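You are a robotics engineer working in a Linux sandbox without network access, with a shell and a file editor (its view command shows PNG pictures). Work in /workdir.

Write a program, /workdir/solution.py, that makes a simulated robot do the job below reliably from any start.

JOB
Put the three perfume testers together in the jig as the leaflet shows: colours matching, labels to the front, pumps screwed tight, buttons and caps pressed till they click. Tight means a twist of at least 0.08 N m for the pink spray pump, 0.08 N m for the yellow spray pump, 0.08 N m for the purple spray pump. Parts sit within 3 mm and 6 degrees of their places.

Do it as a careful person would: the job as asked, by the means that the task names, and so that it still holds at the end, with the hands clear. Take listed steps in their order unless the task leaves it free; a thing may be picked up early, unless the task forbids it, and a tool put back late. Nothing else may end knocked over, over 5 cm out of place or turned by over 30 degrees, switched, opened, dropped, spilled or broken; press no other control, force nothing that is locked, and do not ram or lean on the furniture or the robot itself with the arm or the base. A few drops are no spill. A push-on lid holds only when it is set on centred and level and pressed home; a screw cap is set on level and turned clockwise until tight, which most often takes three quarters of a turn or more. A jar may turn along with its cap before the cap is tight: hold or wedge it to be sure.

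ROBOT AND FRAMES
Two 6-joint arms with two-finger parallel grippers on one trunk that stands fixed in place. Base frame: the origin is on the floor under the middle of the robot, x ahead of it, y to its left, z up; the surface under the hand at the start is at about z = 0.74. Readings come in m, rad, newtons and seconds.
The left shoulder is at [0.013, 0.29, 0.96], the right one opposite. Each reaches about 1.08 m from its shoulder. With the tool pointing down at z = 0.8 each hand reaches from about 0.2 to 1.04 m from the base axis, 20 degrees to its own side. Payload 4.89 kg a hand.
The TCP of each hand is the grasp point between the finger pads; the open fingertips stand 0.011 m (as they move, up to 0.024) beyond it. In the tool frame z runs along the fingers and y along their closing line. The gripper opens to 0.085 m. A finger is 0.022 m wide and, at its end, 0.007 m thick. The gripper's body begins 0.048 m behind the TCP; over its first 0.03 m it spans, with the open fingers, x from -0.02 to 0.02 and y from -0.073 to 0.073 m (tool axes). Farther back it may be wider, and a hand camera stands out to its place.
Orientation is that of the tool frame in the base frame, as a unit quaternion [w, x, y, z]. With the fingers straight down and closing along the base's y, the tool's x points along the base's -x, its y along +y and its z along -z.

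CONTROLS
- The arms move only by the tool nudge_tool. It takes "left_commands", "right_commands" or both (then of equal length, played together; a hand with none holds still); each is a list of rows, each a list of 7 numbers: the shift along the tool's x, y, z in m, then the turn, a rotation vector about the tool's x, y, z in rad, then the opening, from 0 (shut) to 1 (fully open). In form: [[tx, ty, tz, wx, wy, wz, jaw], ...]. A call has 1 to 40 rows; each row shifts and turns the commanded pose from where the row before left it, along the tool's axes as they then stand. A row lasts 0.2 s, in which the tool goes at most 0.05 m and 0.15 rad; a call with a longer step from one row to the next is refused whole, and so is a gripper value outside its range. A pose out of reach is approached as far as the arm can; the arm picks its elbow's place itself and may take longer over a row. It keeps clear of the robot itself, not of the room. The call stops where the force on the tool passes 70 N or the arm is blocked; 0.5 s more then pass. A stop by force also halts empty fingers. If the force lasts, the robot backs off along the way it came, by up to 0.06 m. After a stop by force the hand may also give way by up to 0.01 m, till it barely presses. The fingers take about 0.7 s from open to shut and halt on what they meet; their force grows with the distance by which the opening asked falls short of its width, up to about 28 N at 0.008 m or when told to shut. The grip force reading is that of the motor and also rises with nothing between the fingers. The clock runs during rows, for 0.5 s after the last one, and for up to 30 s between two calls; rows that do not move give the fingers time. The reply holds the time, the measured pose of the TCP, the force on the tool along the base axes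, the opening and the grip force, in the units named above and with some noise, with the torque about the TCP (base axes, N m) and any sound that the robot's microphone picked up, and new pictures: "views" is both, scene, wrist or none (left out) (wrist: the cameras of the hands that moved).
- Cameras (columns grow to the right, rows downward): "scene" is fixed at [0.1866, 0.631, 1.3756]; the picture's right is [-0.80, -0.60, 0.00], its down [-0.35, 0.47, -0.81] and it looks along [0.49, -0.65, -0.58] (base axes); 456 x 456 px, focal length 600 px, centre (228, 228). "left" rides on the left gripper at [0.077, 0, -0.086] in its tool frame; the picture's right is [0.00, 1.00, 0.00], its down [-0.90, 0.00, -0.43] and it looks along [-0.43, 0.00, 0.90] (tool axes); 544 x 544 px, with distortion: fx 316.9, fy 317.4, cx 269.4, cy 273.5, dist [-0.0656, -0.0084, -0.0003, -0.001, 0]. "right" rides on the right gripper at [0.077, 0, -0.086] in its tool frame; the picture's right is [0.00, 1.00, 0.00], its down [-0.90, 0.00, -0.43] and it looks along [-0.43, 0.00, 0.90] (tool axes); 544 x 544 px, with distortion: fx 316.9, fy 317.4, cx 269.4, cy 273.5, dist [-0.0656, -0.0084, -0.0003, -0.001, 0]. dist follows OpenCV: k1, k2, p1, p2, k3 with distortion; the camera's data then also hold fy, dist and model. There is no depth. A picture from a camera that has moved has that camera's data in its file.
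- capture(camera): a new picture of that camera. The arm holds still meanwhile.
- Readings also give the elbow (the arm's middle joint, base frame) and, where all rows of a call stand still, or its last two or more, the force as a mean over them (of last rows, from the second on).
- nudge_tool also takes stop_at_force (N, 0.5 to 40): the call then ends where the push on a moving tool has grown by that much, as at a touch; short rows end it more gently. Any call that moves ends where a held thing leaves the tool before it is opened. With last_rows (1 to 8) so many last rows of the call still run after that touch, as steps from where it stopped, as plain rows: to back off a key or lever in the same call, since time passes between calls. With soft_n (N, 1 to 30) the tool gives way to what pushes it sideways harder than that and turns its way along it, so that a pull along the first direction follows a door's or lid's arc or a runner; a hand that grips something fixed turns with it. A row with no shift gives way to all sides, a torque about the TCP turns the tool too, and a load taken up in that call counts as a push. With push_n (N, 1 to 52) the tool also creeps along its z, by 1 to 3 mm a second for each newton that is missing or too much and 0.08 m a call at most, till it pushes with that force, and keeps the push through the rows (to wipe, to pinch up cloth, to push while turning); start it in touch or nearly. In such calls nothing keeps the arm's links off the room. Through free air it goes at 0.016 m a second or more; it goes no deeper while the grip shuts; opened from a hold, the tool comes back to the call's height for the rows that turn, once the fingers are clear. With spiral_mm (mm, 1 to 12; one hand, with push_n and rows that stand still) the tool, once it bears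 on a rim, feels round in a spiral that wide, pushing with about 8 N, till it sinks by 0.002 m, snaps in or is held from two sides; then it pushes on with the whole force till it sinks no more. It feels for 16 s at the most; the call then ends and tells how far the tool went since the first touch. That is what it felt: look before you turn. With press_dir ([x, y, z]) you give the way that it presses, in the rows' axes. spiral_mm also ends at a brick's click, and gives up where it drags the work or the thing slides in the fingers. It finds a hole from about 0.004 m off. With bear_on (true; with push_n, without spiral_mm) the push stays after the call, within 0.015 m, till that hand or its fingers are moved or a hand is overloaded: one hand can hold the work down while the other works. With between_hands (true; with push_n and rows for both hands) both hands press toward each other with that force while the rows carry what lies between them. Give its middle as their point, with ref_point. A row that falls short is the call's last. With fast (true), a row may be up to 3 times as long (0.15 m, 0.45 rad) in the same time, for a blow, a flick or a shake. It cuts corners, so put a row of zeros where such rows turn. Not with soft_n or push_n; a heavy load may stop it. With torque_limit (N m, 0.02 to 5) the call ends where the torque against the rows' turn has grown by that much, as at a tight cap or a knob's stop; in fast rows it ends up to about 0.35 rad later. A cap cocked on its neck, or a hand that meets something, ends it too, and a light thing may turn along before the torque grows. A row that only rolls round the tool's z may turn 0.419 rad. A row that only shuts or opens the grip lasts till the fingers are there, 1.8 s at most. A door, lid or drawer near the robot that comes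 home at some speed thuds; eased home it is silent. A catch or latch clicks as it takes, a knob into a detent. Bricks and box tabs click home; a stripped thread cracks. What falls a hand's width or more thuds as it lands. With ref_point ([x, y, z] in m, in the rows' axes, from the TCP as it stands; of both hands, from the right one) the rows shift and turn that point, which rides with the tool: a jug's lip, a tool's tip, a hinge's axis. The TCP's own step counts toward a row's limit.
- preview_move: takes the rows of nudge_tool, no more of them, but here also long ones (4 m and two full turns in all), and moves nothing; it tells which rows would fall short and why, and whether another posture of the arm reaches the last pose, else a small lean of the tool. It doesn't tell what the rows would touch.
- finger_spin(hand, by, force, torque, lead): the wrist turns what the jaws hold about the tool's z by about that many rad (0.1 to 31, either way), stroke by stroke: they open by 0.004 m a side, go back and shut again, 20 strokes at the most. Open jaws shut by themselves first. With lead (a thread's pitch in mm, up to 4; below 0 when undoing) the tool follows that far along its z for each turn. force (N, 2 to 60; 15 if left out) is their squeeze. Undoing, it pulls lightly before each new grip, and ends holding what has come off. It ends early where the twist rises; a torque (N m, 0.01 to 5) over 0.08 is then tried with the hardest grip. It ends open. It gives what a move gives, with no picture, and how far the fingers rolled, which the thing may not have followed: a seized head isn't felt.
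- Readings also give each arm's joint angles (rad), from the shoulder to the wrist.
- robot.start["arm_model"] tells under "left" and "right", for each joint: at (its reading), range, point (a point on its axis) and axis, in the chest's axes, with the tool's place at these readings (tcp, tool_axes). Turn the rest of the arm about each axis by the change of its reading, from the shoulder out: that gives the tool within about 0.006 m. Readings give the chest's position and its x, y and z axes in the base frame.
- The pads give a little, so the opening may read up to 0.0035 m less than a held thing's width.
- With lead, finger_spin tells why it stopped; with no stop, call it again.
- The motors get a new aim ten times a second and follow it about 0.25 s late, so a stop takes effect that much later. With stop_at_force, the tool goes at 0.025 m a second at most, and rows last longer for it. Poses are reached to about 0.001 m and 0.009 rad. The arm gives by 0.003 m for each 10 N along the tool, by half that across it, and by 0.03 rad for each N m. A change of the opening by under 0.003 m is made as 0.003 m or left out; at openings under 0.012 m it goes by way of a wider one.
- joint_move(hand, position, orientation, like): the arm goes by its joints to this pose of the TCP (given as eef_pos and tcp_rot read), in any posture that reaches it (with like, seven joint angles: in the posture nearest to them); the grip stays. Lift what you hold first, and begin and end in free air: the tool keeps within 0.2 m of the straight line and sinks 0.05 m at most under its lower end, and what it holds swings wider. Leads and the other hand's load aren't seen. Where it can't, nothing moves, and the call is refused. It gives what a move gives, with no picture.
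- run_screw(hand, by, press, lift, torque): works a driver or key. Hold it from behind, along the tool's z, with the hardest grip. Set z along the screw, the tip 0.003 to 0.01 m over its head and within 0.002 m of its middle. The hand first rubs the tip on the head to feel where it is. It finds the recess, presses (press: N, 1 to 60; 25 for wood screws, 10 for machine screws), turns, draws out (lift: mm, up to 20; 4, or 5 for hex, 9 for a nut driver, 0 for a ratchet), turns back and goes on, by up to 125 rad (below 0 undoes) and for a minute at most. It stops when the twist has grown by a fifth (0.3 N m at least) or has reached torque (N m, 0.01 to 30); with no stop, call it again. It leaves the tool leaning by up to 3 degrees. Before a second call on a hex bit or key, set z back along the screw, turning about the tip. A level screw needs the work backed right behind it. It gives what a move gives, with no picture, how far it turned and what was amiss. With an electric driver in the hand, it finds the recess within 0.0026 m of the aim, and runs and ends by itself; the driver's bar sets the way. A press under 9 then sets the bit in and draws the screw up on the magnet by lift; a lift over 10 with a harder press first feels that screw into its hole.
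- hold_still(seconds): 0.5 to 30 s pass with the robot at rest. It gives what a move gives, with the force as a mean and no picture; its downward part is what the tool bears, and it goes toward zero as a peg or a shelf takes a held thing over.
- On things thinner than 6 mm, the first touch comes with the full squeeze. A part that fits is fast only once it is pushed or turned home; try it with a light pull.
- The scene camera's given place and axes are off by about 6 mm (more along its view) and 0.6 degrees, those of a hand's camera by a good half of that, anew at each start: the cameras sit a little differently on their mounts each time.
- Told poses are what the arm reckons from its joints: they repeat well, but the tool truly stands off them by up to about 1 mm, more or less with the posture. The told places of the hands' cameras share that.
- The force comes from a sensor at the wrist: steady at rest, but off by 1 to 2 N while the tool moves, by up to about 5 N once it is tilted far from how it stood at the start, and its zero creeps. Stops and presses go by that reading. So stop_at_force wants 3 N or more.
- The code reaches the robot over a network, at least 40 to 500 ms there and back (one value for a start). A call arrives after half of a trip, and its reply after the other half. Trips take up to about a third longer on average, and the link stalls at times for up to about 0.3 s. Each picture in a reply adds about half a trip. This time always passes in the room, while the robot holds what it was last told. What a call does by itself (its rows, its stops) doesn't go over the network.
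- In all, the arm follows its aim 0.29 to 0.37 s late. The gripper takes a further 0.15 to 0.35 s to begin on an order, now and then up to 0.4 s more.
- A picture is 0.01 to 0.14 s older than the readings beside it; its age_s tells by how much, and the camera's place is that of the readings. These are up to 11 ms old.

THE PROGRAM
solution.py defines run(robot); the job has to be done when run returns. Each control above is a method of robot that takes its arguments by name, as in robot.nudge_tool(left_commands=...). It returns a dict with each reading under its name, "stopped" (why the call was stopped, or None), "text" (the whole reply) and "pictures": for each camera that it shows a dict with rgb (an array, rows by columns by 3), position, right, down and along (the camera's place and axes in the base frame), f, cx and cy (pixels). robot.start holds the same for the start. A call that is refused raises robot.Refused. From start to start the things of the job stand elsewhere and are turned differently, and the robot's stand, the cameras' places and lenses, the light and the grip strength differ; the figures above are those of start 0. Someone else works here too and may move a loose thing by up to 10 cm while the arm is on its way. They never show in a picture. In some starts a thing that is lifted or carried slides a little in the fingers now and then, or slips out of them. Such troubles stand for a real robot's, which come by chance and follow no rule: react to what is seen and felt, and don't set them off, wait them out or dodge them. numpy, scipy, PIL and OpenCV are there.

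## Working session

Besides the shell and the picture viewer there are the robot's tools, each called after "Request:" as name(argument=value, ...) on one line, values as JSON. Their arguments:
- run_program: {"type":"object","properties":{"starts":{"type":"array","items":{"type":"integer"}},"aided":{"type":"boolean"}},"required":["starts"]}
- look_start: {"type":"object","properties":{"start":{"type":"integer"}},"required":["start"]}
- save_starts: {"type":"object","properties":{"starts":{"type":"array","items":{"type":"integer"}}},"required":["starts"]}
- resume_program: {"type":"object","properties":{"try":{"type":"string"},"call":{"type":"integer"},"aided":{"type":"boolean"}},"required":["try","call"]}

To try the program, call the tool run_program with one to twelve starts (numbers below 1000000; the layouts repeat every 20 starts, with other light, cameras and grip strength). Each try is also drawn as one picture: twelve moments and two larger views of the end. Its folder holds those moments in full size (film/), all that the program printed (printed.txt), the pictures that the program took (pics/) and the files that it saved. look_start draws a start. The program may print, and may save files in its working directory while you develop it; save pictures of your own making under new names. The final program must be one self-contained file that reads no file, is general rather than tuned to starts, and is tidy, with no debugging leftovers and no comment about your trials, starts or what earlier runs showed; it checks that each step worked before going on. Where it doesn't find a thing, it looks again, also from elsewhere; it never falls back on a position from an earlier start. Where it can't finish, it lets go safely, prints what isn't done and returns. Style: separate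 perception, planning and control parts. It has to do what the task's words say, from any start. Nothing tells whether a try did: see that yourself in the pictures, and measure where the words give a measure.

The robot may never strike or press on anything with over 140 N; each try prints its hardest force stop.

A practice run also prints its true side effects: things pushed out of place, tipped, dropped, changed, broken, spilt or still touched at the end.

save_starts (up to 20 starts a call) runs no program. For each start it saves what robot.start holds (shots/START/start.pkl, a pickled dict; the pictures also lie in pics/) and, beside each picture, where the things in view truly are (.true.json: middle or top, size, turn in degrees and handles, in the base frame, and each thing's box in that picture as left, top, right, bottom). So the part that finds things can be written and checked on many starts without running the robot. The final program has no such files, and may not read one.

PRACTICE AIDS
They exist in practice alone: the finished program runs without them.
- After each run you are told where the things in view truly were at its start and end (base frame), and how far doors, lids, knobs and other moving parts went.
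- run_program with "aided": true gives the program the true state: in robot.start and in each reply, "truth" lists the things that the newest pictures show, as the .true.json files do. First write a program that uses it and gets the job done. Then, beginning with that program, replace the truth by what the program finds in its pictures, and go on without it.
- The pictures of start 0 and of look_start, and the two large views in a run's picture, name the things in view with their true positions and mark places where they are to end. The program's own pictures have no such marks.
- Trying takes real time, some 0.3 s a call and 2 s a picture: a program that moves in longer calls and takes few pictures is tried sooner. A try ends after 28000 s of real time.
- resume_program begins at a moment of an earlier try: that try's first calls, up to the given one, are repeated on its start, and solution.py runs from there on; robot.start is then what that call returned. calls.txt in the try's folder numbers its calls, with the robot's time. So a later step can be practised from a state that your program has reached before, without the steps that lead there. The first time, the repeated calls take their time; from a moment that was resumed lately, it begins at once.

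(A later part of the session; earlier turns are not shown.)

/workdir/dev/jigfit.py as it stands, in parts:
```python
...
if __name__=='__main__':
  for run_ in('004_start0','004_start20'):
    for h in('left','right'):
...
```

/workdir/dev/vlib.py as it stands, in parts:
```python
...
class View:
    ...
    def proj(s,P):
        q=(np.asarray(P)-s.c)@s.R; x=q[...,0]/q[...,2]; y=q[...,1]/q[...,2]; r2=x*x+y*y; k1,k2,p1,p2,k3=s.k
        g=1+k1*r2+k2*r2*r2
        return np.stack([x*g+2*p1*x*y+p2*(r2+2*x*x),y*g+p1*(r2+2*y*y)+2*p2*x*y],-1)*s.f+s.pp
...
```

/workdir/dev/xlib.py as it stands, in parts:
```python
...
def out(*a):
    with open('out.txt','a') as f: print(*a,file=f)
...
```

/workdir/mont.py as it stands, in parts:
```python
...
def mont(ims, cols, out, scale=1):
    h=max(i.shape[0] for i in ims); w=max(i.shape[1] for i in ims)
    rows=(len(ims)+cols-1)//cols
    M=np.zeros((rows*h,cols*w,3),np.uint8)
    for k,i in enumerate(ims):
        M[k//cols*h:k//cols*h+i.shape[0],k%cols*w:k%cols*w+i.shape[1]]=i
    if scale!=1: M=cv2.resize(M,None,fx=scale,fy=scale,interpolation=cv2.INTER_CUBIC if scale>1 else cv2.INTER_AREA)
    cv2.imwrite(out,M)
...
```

View /workdir/v/m.png

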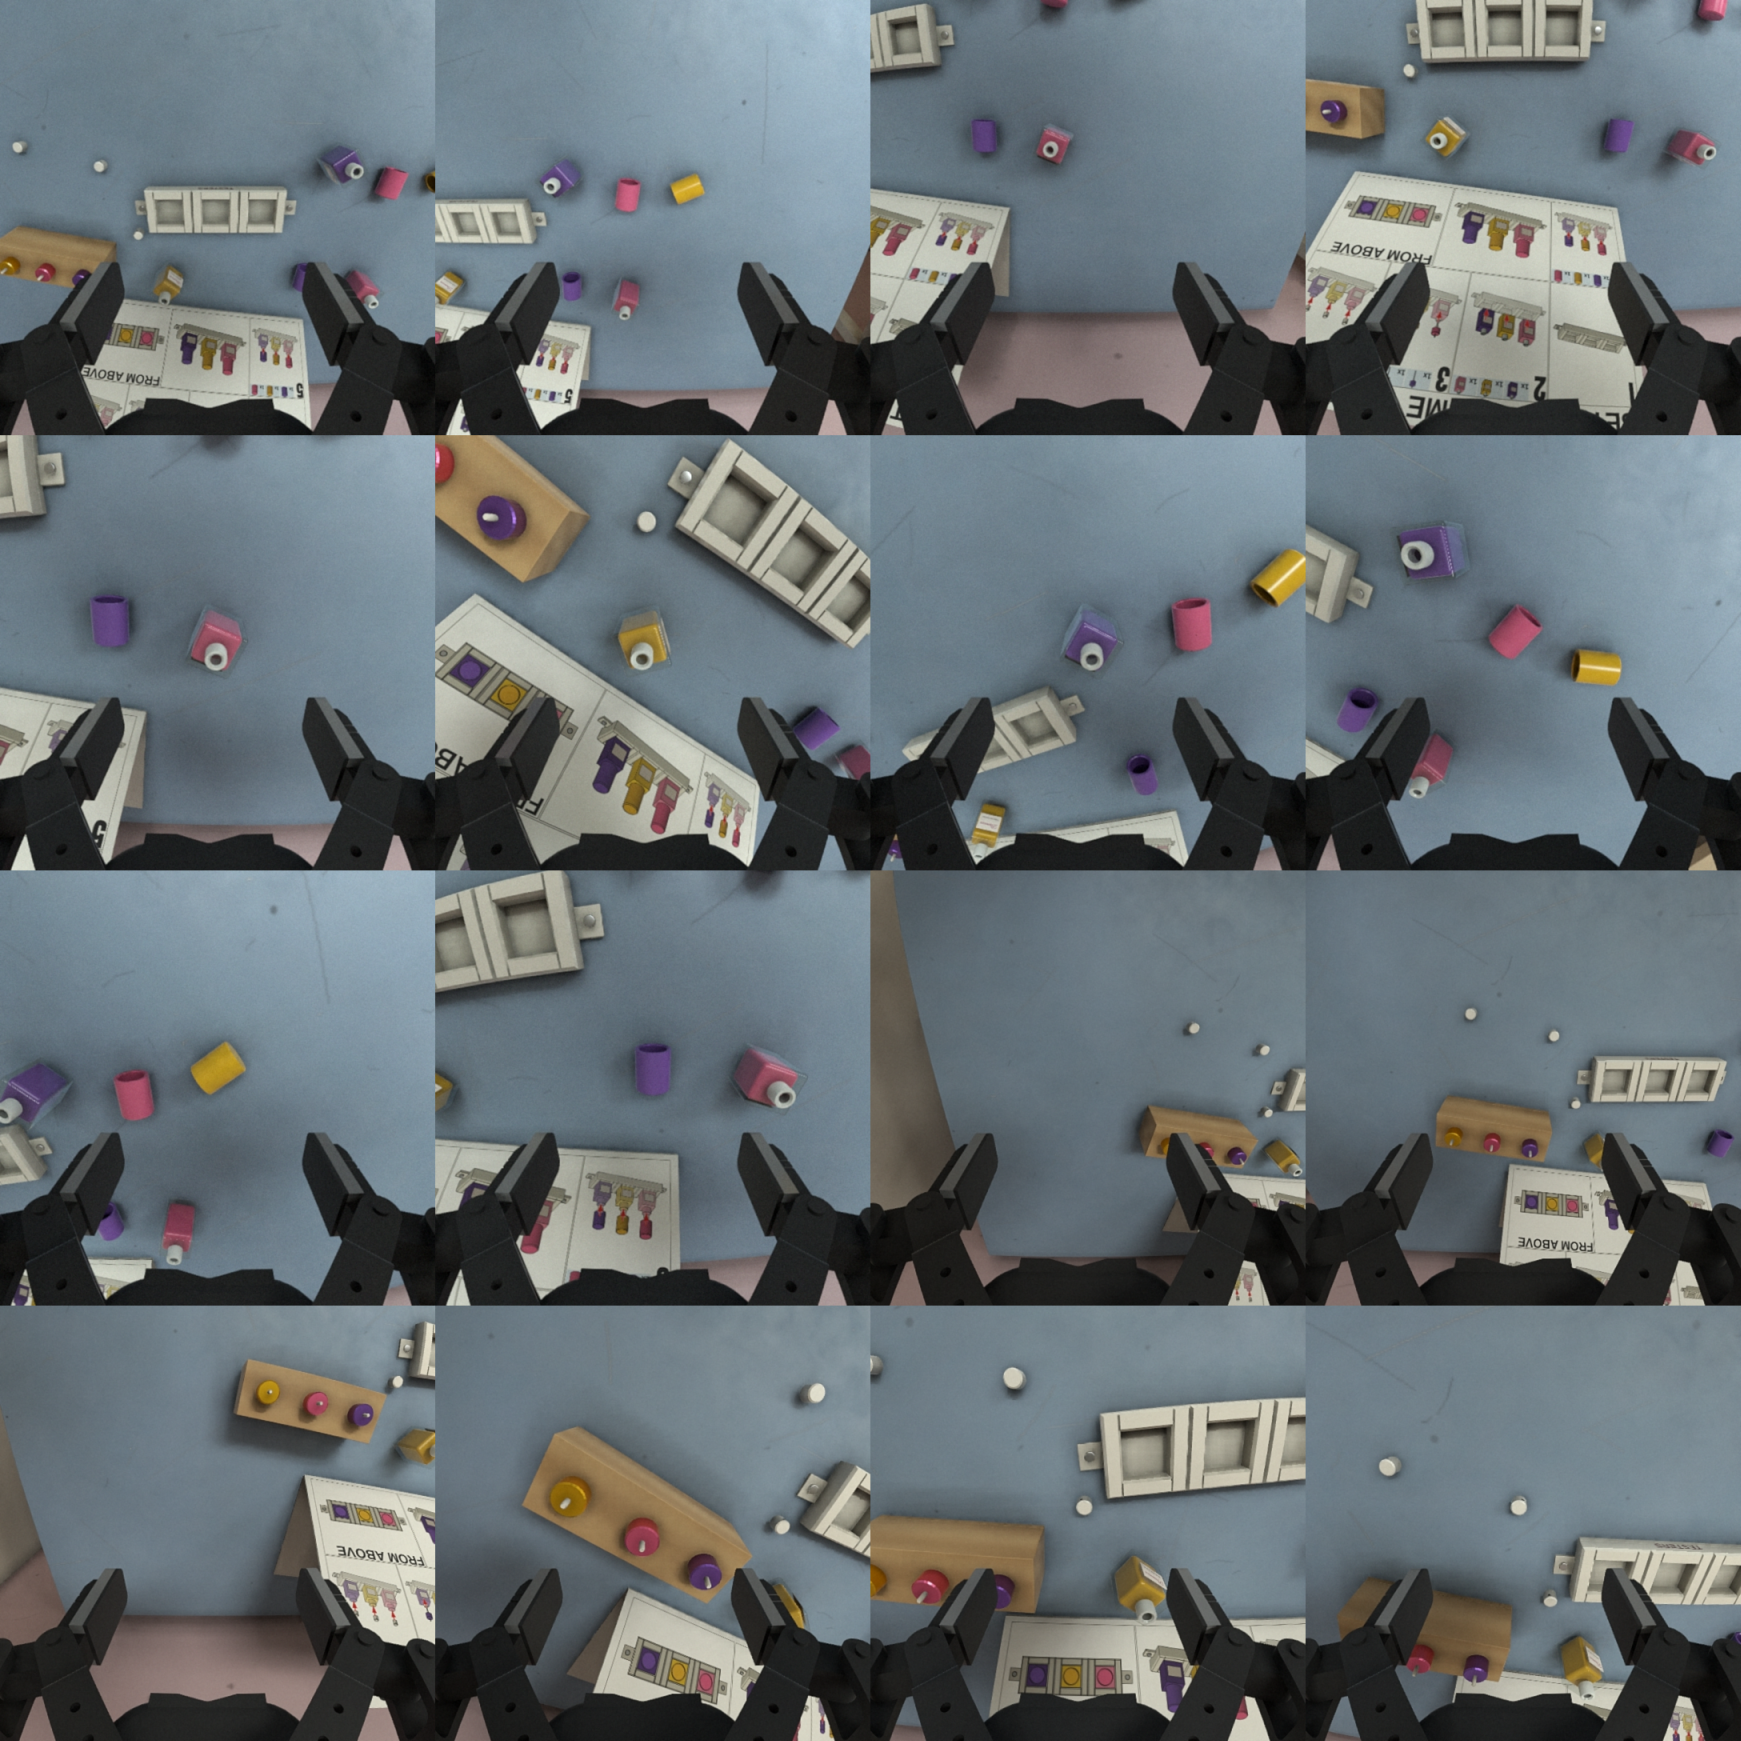

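```bash
cd /workdir; mkdir -p src
python3 - <<'E'
import pickle,numpy as np
for s in range(1,11):
    L=pickle.load(open(f'runs/009_start{s}/log.pkl','rb'))
    for h in('left','right'):
        o=[]
        for r in L[1:]:
            if h in r['pictures']:
                im=np.log(r['pictures'][h]['rgb'][:250].reshape(-1,3).astype(float)+8)
                m=np.median(im-im[:,1:2],0); o.append((m[0],m[2],np.median(im[:,1])))
        o=np.array(o); print(s,h,np.median(o,0).round(3),o.std(0).round(3), end=' | ')
    print(L[0]['left_tcp_rot'],L[0]['right_tcp_rot'])
print(L[0]['arm_model']['left'])
print({k:v for k,v in L[0]['pictures']['left'].items() if k!='rgb'})
print(L[0].keys())
E
grep -il preview runs/*/solution.py; grep -i -m5 -A3 "fall\|short" runs/008_start0/out.txt | cut -c1-400 | head -20
```

```text
1 left [-0.064  0.     4.804] [0.006 0.002 0.072] | 1 right [-0.021 -0.021  4.938] [0.004 0.002 0.047] | [0.0, 0.0, 1.0, 0.0] [0.0, 0.0, 1.0, 0.0]
2 left [-0.054  0.     4.856] [0.006 0.004 0.076] | 2 right [-0.074  0.037  4.909] [0.003 0.003 0.056] | [0.002, 0.0, 1.0, 0.0] [0.0, 0.0, 1.0, 0.0]
3 left [-0.132  0.079  4.913] [0.01  0.008 0.069] | 3 right [-0.116  0.062  4.902] [0.004 0.003 0.041] | [0.001, 0.0, 1.0, 0.001] [0.0, 0.0, 1.0, 0.0]
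4 left [-0.08   0.073  4.836] [0.004 0.003 0.062] | 4 right [-0.083  0.06   4.938] [0.004 0.003 0.068] | [0.001, -0.001, 1.0, -0.001] [-0.001, -0.001, 1.0, 0.001]
5 left [-0.045 -0.015  4.832] [0.014 0.005 0.075] | 5 right [-0.06   0.     4.867] [0.005 0.005 0.075] | [0.0, -0.001, 1.0, 0.0] [0.0, -0.001, 1.0, -0.001]
6 left [-0.121  0.035  4.736] [0.005 0.002 0.047] | 6 right [-0.101  0.037  4.741] [0.006 0.004 0.088] | [0.0, -0.001, 1.0, 0.0] [0.001, -0.001, 1.0, 0.0]
7 left [-0.009  0.04   4.745] [0.006 0.004 0.071] | 7 right [-0.091  0.07   4.875] [0.005 0.003 0.061] | [0.0, 0.0, 1.0, 0.0] [0.0, -0.001, 1.0, 0.0]
8 left [-0.099  0.061  5.204] [0.003 0.003 0.05 ] | 8 right [-0.085  0.058  5.081] [0.003 0.002 0.045] | [-0.001, -0.001, 1.0, 0.001] [-0.001, 0.0, 1.0, 0.001]
9 left [-0.102  0.092  4.997] [0.005 0.002 0.046] | 9 right [-0.096  0.076  4.927] [0.004 0.002 0.069] | [0.001, 0.0, 1.0, 0.0] [-0.001, 0.0, 1.0, 0.001]
10 left [-0.068  0.039  5.156] [0.003 0.002 0.078] | 10 right [-0.053  0.016  4.982] [0.006 0.008 0.099] | [0.0, 0.0, 1.0, 0.0] [0.0, -0.001, 1.0, -0.001]
{'at': [0.28466, 0.32271, 0.0, 1.40377, 1.72665, 1.5701, 0.28362], 'range': [[-2.96706, 2.96706], [-1.65806, 1.95477], [0.0, 0.0], [0.03491, 2.86234], [-1.15192, 4.76475], [-2.96706, 2.96706], [-3.05433, 3.05433]], 'point': [[0.06, 0.42, 0.0], [0.0212, 0.2876, 0.0], [0.0212, 0.2876, 0.0], [0.1874, 0.3754, 0.4031], [0.5591, 0.2666, 0.3423], [0.5234, 0.1448, 0.3423], [0.6194, 0.1166, 0.2423]], 'axis': [[0.0, 0.0, -1.0], [0.2809, 0.9597, 0.0], [0.0, 0.0, 0.0], [0.2809, 0.9597, 0.0], [-0.2809, -0.9597, 0.0], [0.9597, -0.2809, 0.0003], [-0.0001, 0.0008, 1.0]], 'slides': [False, False, False, False, False, False, False], 'tcp': [0.6194, 0.1165, 0.1003], 'tool_axes': [[-1.0, 0.001, -0.0001], [0.001, 1.0, -0.0008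], [0.0001, -0.0008, -1.0]]}
{'position': array([0.542 , 0.117 , 1.1451]), 'right': array([2.e-04, 1.e+00, 5.e-04]), 'down': array([ 9.032e-01, -4.000e-04,  4.294e-01]), 'along': array([ 4.294e-01,  4.000e-04, -9.032e-01]), 'f': 316.9, 'cx': 269.4, 'cy': 273.5, 'fy': 317.4, 'dist': array([-0.0656, -0.0084, -0.0003, -0.001 ,  0.    ]), 'model': 'radial', 'age_s': 0.103}
dict_keys(['stopped', 'text', 'time_s', 'left_eef_pos', 'left_tcp_rot', 'left_wrist_force', 'left_ft_torque', 'left_finger_gap', 'left_finger_force', 'left_joint angles', 'left_elbow', 'right_eef_pos', 'right_tcp_rot', 'right_wrist_force', 'right_ft_torque', 'right_finger_gap', 'right_finger_force', 'right_joint angles', 'right_elbow', 'chest position', 'chest axes', 'truth', 'pictures', 'arm_model'])
```

```bash
cd /workdir; cat > dev/data.py <<'E'
import pickle, numpy as np
def load(run):
    """list of (hand, shot, readings); truth dict"""
    L=pickle.load(open(f'/workdir/runs/{run}/log.pkl','rb')); out=[]; last=L[0]
    for r in L[1:]:
        if 'left_eef_pos' in r: last=r
        for h in('left','right'):
            if h in r['pictures']: out.append((h,r['pictures'][h],last,things(r)))
    return out
def things(r):
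    t=r.get('truth') or []
    return t.get('things',[]) if isinstance(t,dict) else t
E
python3 - <<'E'
import sys; sys.path[:0]=['dev','.']
from data import *; from vlib import View; from mont import mont
import cv2
ims=[]
for s in (1,2,5,6,8,9,10):
    n=0
    for h,p,r,T in load(f'009_start{s}'):
        if r[h+'_eef_pos'][2]>0.95: continue
        v=View(p); t=min(T,key=lambda t:np.linalg.norm(np.array(t['centre'][:2])-r[h+'_eef_pos'][:2])+('block' in t['name']))
        u=v.proj(np.array(t['centre'])).astype(int)
        if 'button' in t['name']:
            n+=1
            if n>1: continue
        ims.append(cv2.resize(cv2.getRectSubPix(p['rgb'],(110,110),(float(u[0]),float(u[1]))),None,fx=2,fy=2,interpolation=cv2.INTER_CUBIC)[...,::-1])
mont(ims,8,'v/m.png')
E
```

```text
(no output)
```

View /workdir/v/m.png

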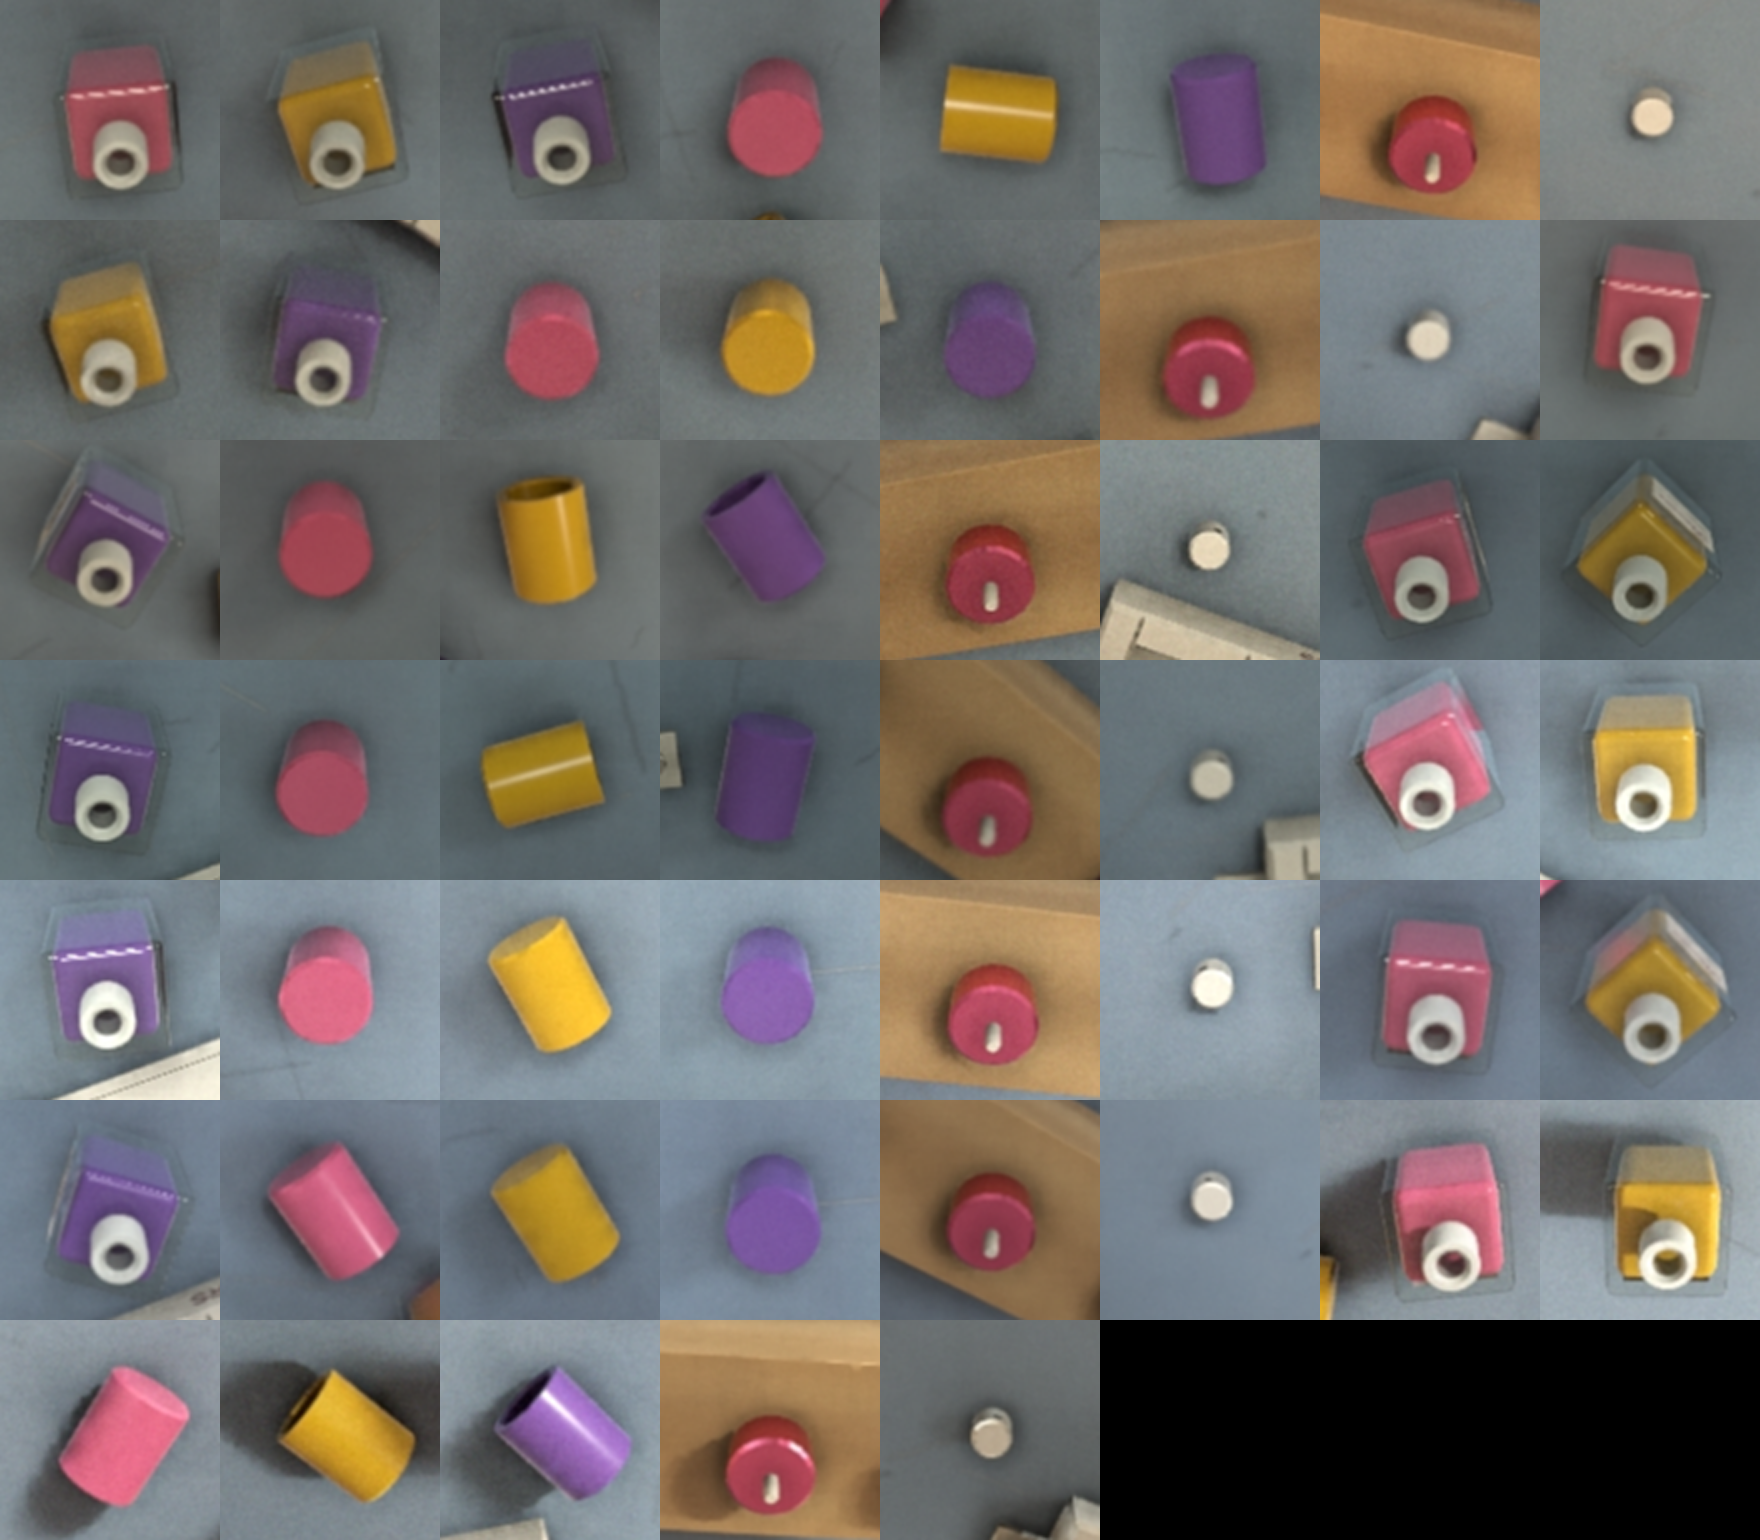

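```bash
cd /workdir; cat > src/00_head.py <<'E'
"""Assembles three perfume testers in their jig: bottles, pumps, buttons, caps.

Parts of this file: geometry, the things of the job, perception, planning,
control, and the job itself. Lengths are in metres, angles in radians.
"""
from dataclasses import dataclass, field, replace

import cv2
import numpy as np
from scipy.spatial.transform import Rotation

# ---------------------------------------------------------------------------
# Geometry
# ---------------------------------------------------------------------------

X, Y, Z = np.eye(3)
HANDS = ("left", "right")
TOOL_DOWN = np.diag([-1.0, 1.0, -1.0])


def turn(vector):
    return Rotation.from_rotvec(vector).as_matrix()


def turn_vector(matrix):
    return Rotation.from_matrix(matrix).as_rotvec()


def norm(vectors):
    return np.linalg.norm(vectors, axis=-1)


def wrap(angle, period=2 * np.pi):
    return (angle + period / 2) % period - period / 2


def heading(vector):
    return np.arctan2(vector[..., 1], vector[..., 0])


def ramp(value, zero, one):
    return np.clip((value - zero) / (one - zero), 0.0, 1.0)


@dataclass(frozen=True, eq=False)
class Pose:
    """A place p and axes R (as columns)."""
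    p: np.ndarray
    R: np.ndarray

    def __call__(self, points):
        return points @ self.R.T + self.p

    def __matmul__(self, other):
        return Pose(self(other.p), self.R @ other.R)

    def local(self, points):
        return (points - self.p) @ self.R

    def inverse(self):
        return Pose(-self.p @ self.R, self.R.T)

    def moved(self, shift, rotation=(0.0, 0.0, 0.0)):
        """This pose, shifted and turned about its own place along the outer axes."""
        return Pose(self.p + shift, turn(rotation) @ self.R)

    @property
    def axis(self):
        return self.R[:, 2]

    @property
    def yaw(self):
        return heading(self.R[:, 0])


def upright(x, y, z, yaw=0.0):
    return Pose(np.array([x, y, z]), turn(yaw * Z))


def tool_pose(place, yaw=0.0, pitch=0.0):
    """Fingers down, closing level; pitch swings them toward the camera's side."""
    return Pose(np.array(place, float), turn(yaw * Z) @ TOOL_DOWN @ turn(pitch * Y))


def box(half_x, half_y, low, high):
    return np.array([[sx * half_x, sy * half_y, z]
                     for sx in (-1, 1) for sy in (-1, 1) for z in (low, high)])


def circle(radius, z, count=36):
    angle = np.arange(count) * 2 * np.pi / count
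    return np.c_[radius * np.cos(angle), radius * np.sin(angle), np.full(count, z)]


def cylinder(radius, low, high):
    return np.r_[circle(radius, low), circle(radius, high)]


def rounded_box(half, corner, low, high):
    arcs = circle(corner, 0.0, 12) @ turn(np.pi / 12 * Z).T
    ring = arcs + np.sign(arcs) * (half - corner)
    return np.r_[ring + low * Z, ring + high * Z]


E
cat > src/20_picture.py <<'E'
# ---------------------------------------------------------------------------
# Perception: pictures and the fit of shapes to them
# ---------------------------------------------------------------------------

def finger_reach(gap):
    """How far the fingertips stand beyond the TCP at this opening."""
    return np.interp(gap, [0.025, 0.04, 0.06, 0.085], [0.024, 0.022, 0.0185, 0.011])


def likeness(colour, rgb):
    """How well pixels show a colour, 0 to 1; the table is (1, 1, 1) in rgb."""
    log = np.log(rgb)
    red, blue, light = log[..., 0] - log[..., 1], log[..., 2] - log[..., 1], log.mean(-1)
    tint, hue, warmth = np.hypot(red, blue), np.degrees(np.arctan2(blue, red)), red - blue
    if colour == "table":
        return ramp(tint, 0.2, 0.12) * ramp(warmth + 0.15 * np.maximum(light, 0), 0.14, 0.08)
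    if colour == "white":
        return (ramp(warmth + 0.15 * light, 0.08, 0.16) * ramp(tint, 0.4, 0.3)
                * ramp(red + blue, 0.2, 0.1) * ramp(light, -0.8, -0.5))
    if colour == "wood":
        return ramp(tint, 0.3, 0.4) * ramp(blue, -0.85, -0.7) * ramp(hue, -35, -45)
    if colour == "yellow":
        return ramp(blue, -0.45, -0.7) * ramp(hue, -55, -65)
    if colour == "pink":
        return ramp(tint, 0.25, 0.4) * ramp(hue, -35, -25) * ramp(hue, 35, 25)
    return ramp(tint, 0.12, 0.25) * ramp(hue, 25, 35) * ramp(hue, 110, 90)


class Camera:
    """What is learnt about a hand's camera: its colour cast and its true seat."""

    def __init__(self):
        self.table_tint = None
        self.seat = Pose(np.zeros(3), np.eye(3))


class Picture:
    """One picture of a hand's camera, with colours relative to the table's."""

    def __init__(self, shot, camera, tool, gap):
        self.camera, self.tool = camera, tool
        u, _, vt = np.linalg.svd(np.array([shot["right"], shot["down"], shot["along"]]).T)
        self.told = Pose(np.array(shot["position"], float), u @ vt)
        self.focal = np.array([shot["f"], shot.get("fy", shot["f"])])
        self.middle = np.array([shot["cx"], shot["cy"]])
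        self.dist = np.array(shot.get("dist", np.zeros(5)), float)
        self.rgb = self._balanced(shot["rgb"])
        self.clear = self._clear_of_gripper(gap)

    def _balanced(self, rgb):
        rgb = cv2.GaussianBlur(rgb.astype(np.float32) + 8, (0, 0), 0.6)
        some = rgb[:2 * len(rgb) // 3:4, ::4].reshape(-1, 3)
        if self.camera.table_tint is None:
            self.camera.table_tint = np.median(some / some[:, 1:2], axis=0)
        some = some / self.camera.table_tint
        table = np.ptp(np.log(some), axis=1) < 0.1
        level = np.median(some[table if table.sum() > 200 else slice(None), 1])
        return rgb / (self.camera.table_tint * level)

    def _clear_of_gripper(self, gap):
        dark = (self.rgb.max(-1) < 0.5) & (self.rgb.max(-1) < 1.45 * self.rgb.min(-1))
        dark[:int(self.middle[1])] = False
        mask = cv2.morphologyEx(dark.astype(np.uint8), cv2.MORPH_OPEN, np.ones((5, 5)))
        _, labels = cv2.connectedComponents(mask)
        mask = (np.isin(labels, labels[-1]) & (mask > 0)).astype(np.uint8)
        tip = finger_reach(gap)
        for side in (-1, 1):
            pad = box(0.0115, 0.004, tip - 0.04, tip) + side * (gap / 2 + 0.004) * Y
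            cv2.fillConvexPoly(mask, cv2.convexHull(self.project(self.tool(pad)).astype(np.int32)), 1)
        return 1.0 - cv2.dilate(mask, np.ones((5, 5))).astype(np.float32)

    @property
    def eye(self):
        return self.told @ self.camera.seat

    def project(self, points):
        local = self.eye.local(points)
        flat = local[..., :2] / np.maximum(local[..., 2:], 0.005)
        x, y = flat[..., 0], flat[..., 1]
        r2 = np.minimum(x * x + y * y, 2.5)
        k1, k2, p1, p2, _ = self.dist
        skew = np.stack([2 * p1 * x * y + p2 * (r2 + 2 * x * x),
                         p1 * (r2 + 2 * y * y) + 2 * p2 * x * y], -1)
        bent = flat * (1 + k1 * r2 + k2 * r2 * r2)[..., None] + skew * (r2 < 2.5)[..., None]
        return bent * self.focal + self.middle

    def at_height(self, pixel, z):
        """The point at height z that a pixel shows."""
        matrix = np.eye(3)
        matrix[[0, 1], [0, 1]], matrix[:2, 2] = self.focal, self.middle
        flat = cv2.undistortPoints(np.array([[pixel]], float), matrix, self.dist)[0, 0]
        eye = self.eye
        ray = eye.R @ np.append(flat, 1.0)
        return eye.p + ray * (z - eye.p[2]) / min(ray[2], -1e-3)

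    def sample(self, pixels):
        """Colours at these pixels, and whether the camera has a clear view there."""
        grid = np.clip(pixels, -50, 5000).astype(np.float32).reshape(len(pixels), -1, 2)
        rgb = cv2.remap(self.rgb, grid, None, cv2.INTER_LINEAR, borderMode=cv2.BORDER_REPLICATE)
        clear = cv2.remap(self.clear, grid, None, cv2.INTER_LINEAR) > 0.99
        return rgb.reshape(pixels.shape[:-1] + (3,)), clear.reshape(pixels.shape[:-1])


E
cat > dev/lib.py <<'E'
import sys,glob,os; sys.path[:0]=['/workdir/dev','/workdir']
for f in sorted(glob.glob('/workdir/src/*.py')): exec(compile(open(f).read(),f,'exec'))
from data import *; from mont import mont
np.set_printoptions(precision=4, suppress=True, linewidth=170)
def q2R(q): return Rotation.from_quat([q[1],q[2],q[3],q[0]]).as_matrix()
def pics(run):
    cams={h:Camera() for h in HANDS}; out=[]
    for h,p,r,T in load(run):
        P=Picture(p,cams[h],Pose(np.array(r[h+'_eef_pos']),q2R(r[h+'_tcp_rot'])),r[h+'_finger_gap']); P.hand=h; P.raw=p['rgb']; P.truth=T; out.append(P)
    return out
COL={'table':(60,30,0),'white':(255,255,255),'wood':(0,80,140),'yellow':(0,255,255),'pink':(60,60,255),'purple':(255,0,150)}
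def classes(P):
    im=sum(likeness(c,P.rgb)[...,None]*np.array(v) for c,v in COL.items())
    im[P.clear<1]=(0,90,0); return np.clip(im,0,255).astype(np.uint8)
E
python3 - <<'E'
exec(open('dev/lib.py').read())
ims=[]
for s in range(1,11):
    P=pics(f'009_start{s}'); R=[p for p in P if p.hand=='right']
    ims+=[classes(P[0]),classes(P[3]),classes(R[2])]
mont(ims,6,'v/m.png',0.6)
E
```

```text
(no output)
```

View /workdir/v/m.png

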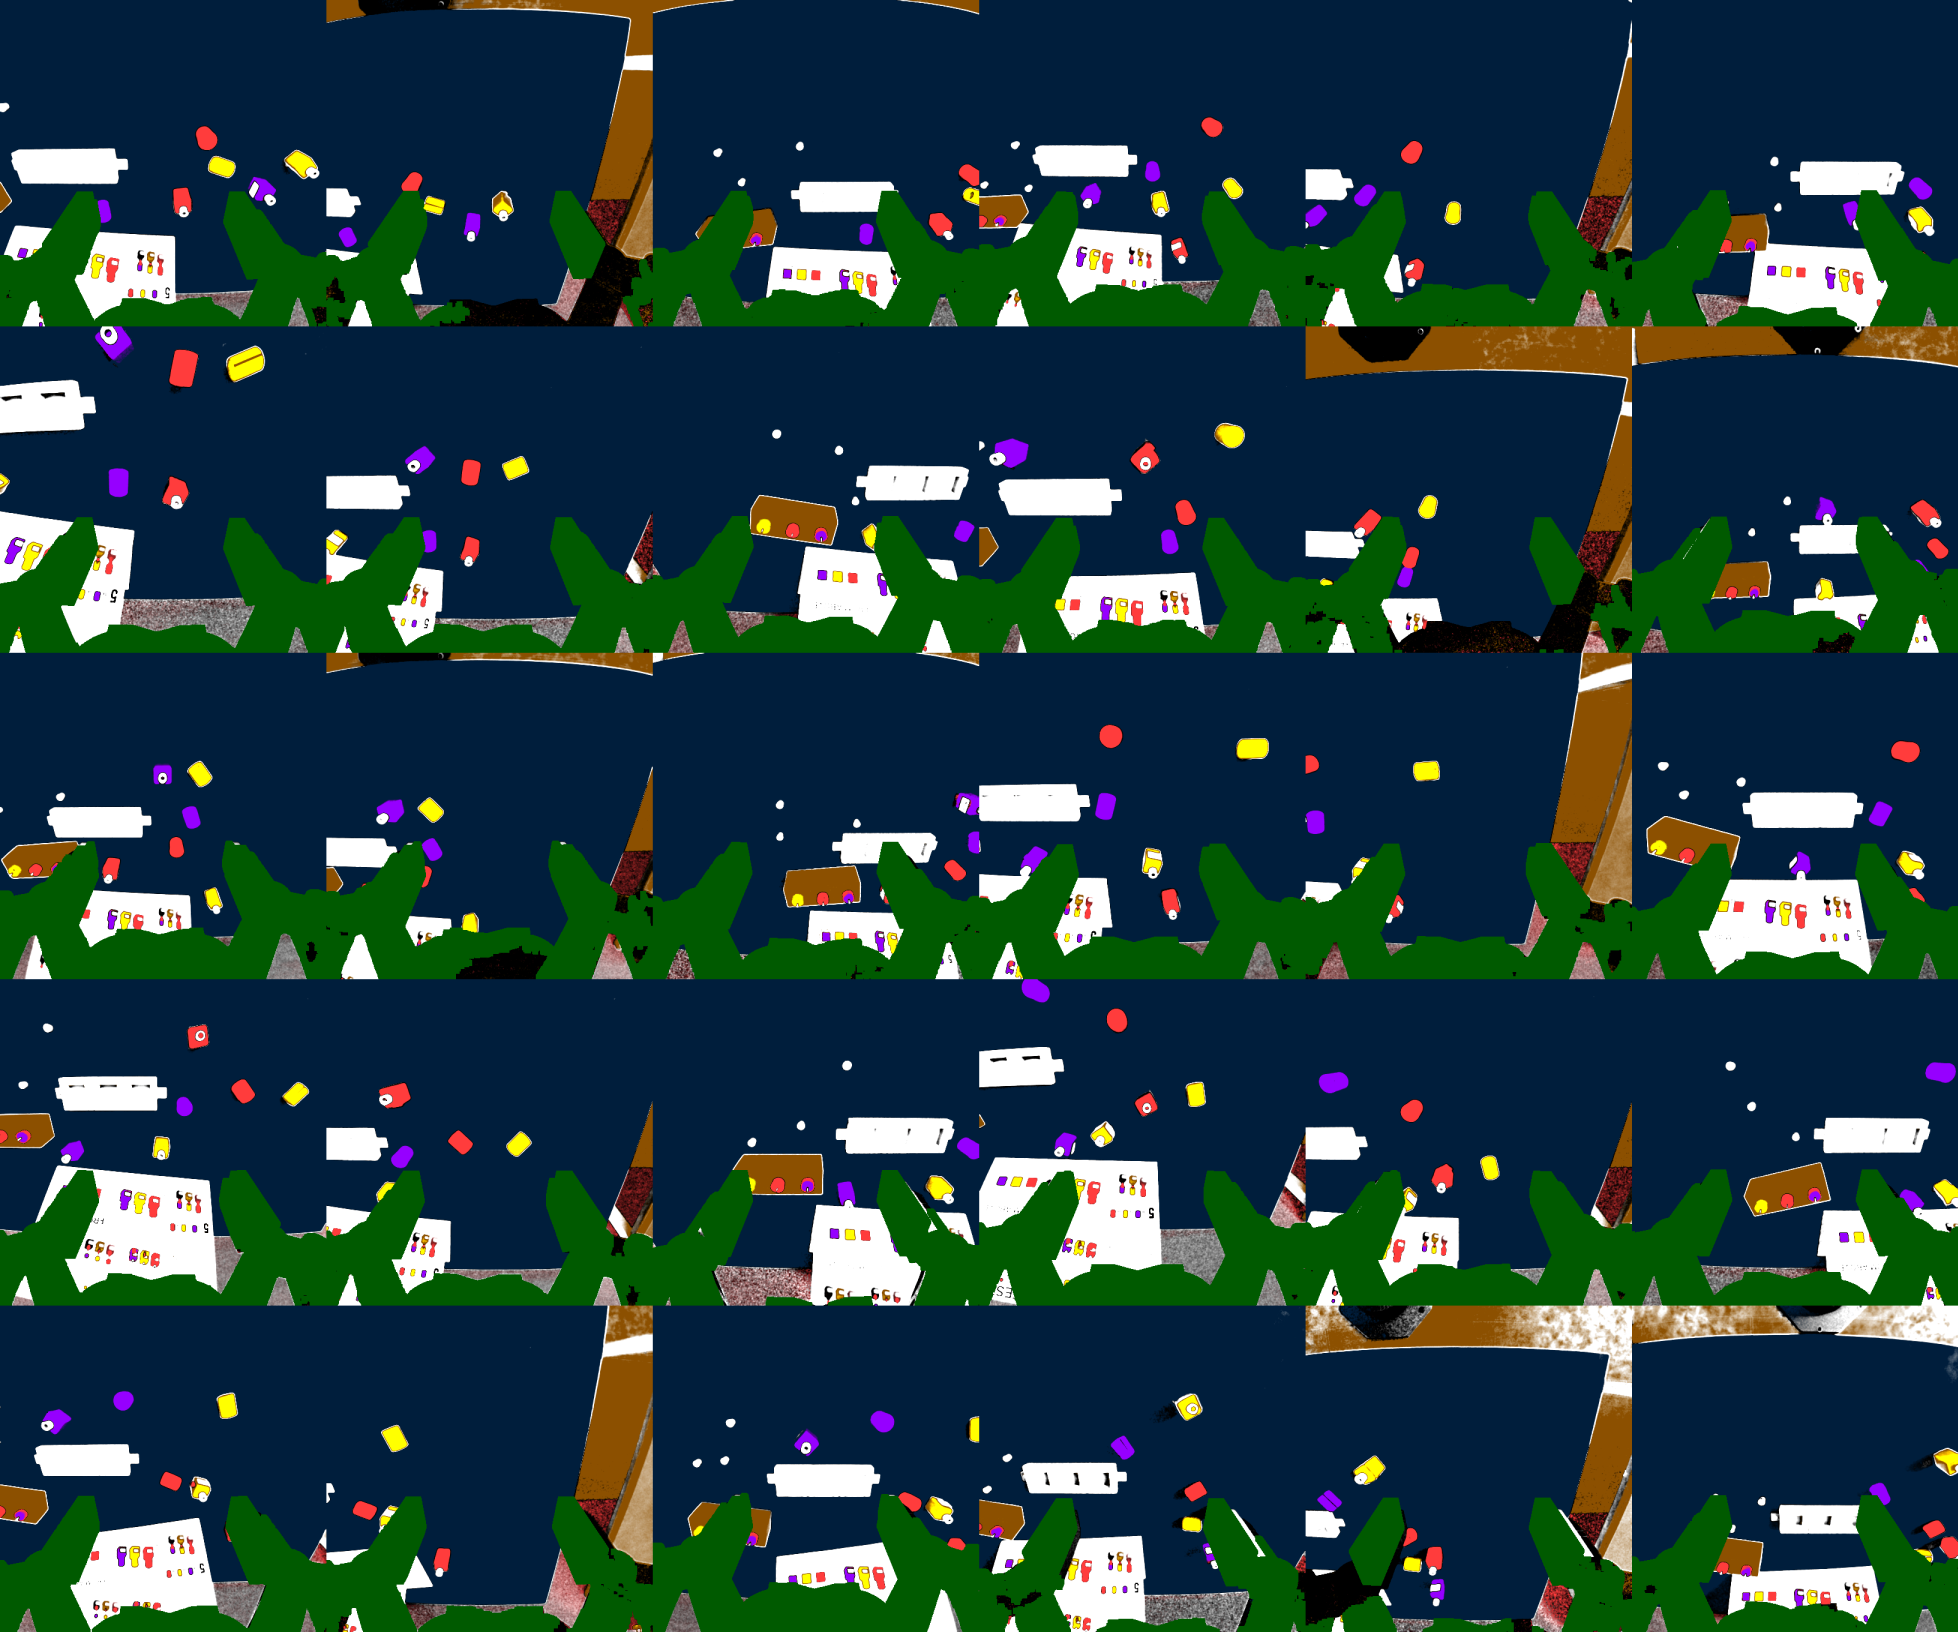

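```bash
cd /workdir; cat > dev/t_mask.py <<'E'
exec(open('dev/lib.py').read())
L=load('004_start0')+load('005_start0')+load('007_start0')
cam=Camera(); seen={}; ims=[]
def hulls(gap):
    tip=finger_reach(gap); out=[]
    for s in(-1,1):
        pad=box(0.011,0.004,tip-0.038,tip)+s*(gap/2+0.004)*Y
        out.append(pad)
        out.append(np.r_[box(0.011,0.006,tip-0.038,tip-0.03)+s*(gap/2+0.006)*Y, box(0.019,0.016,tip-0.064,tip-0.044)+s*(gap/2+0.014)*Y])
        out.append(np.r_[box(0.019,0.016,tip-0.064,tip-0.044)+s*(gap/2+0.014)*Y, box(0.02,0.03,-0.09,-0.07)+s*0.043*Y])
    out.append(np.r_[box(0.02,0.02,-0.07,-0.055),box(0.03,0.04,-0.09,-0.08)])
    return out
for h,p,r,T in L:
    g=r[h+'_finger_gap']; k=round(g*100)
    if k in seen: continue
    seen[k]=1
    P=Picture(p,cam,Pose(np.array(r[h+'_eef_pos']),q2R(r[h+'_tcp_rot'])),g)
    im=(255*(p['rgb'][...,::-1]/255)**0.6).astype(np.uint8).copy()
    for H in hulls(g): cv2.polylines(im,[cv2.convexHull(P.project(P.tool(H)).astype(np.int32))],True,(0,255,0))
    cv2.putText(im,str(g),(10,260),0,1,(0,0,255)); ims.append(im[220:])
mont(ims,3,'v/m.png')
E
python3 dev/t_mask.py
```

```text
(no output)
```

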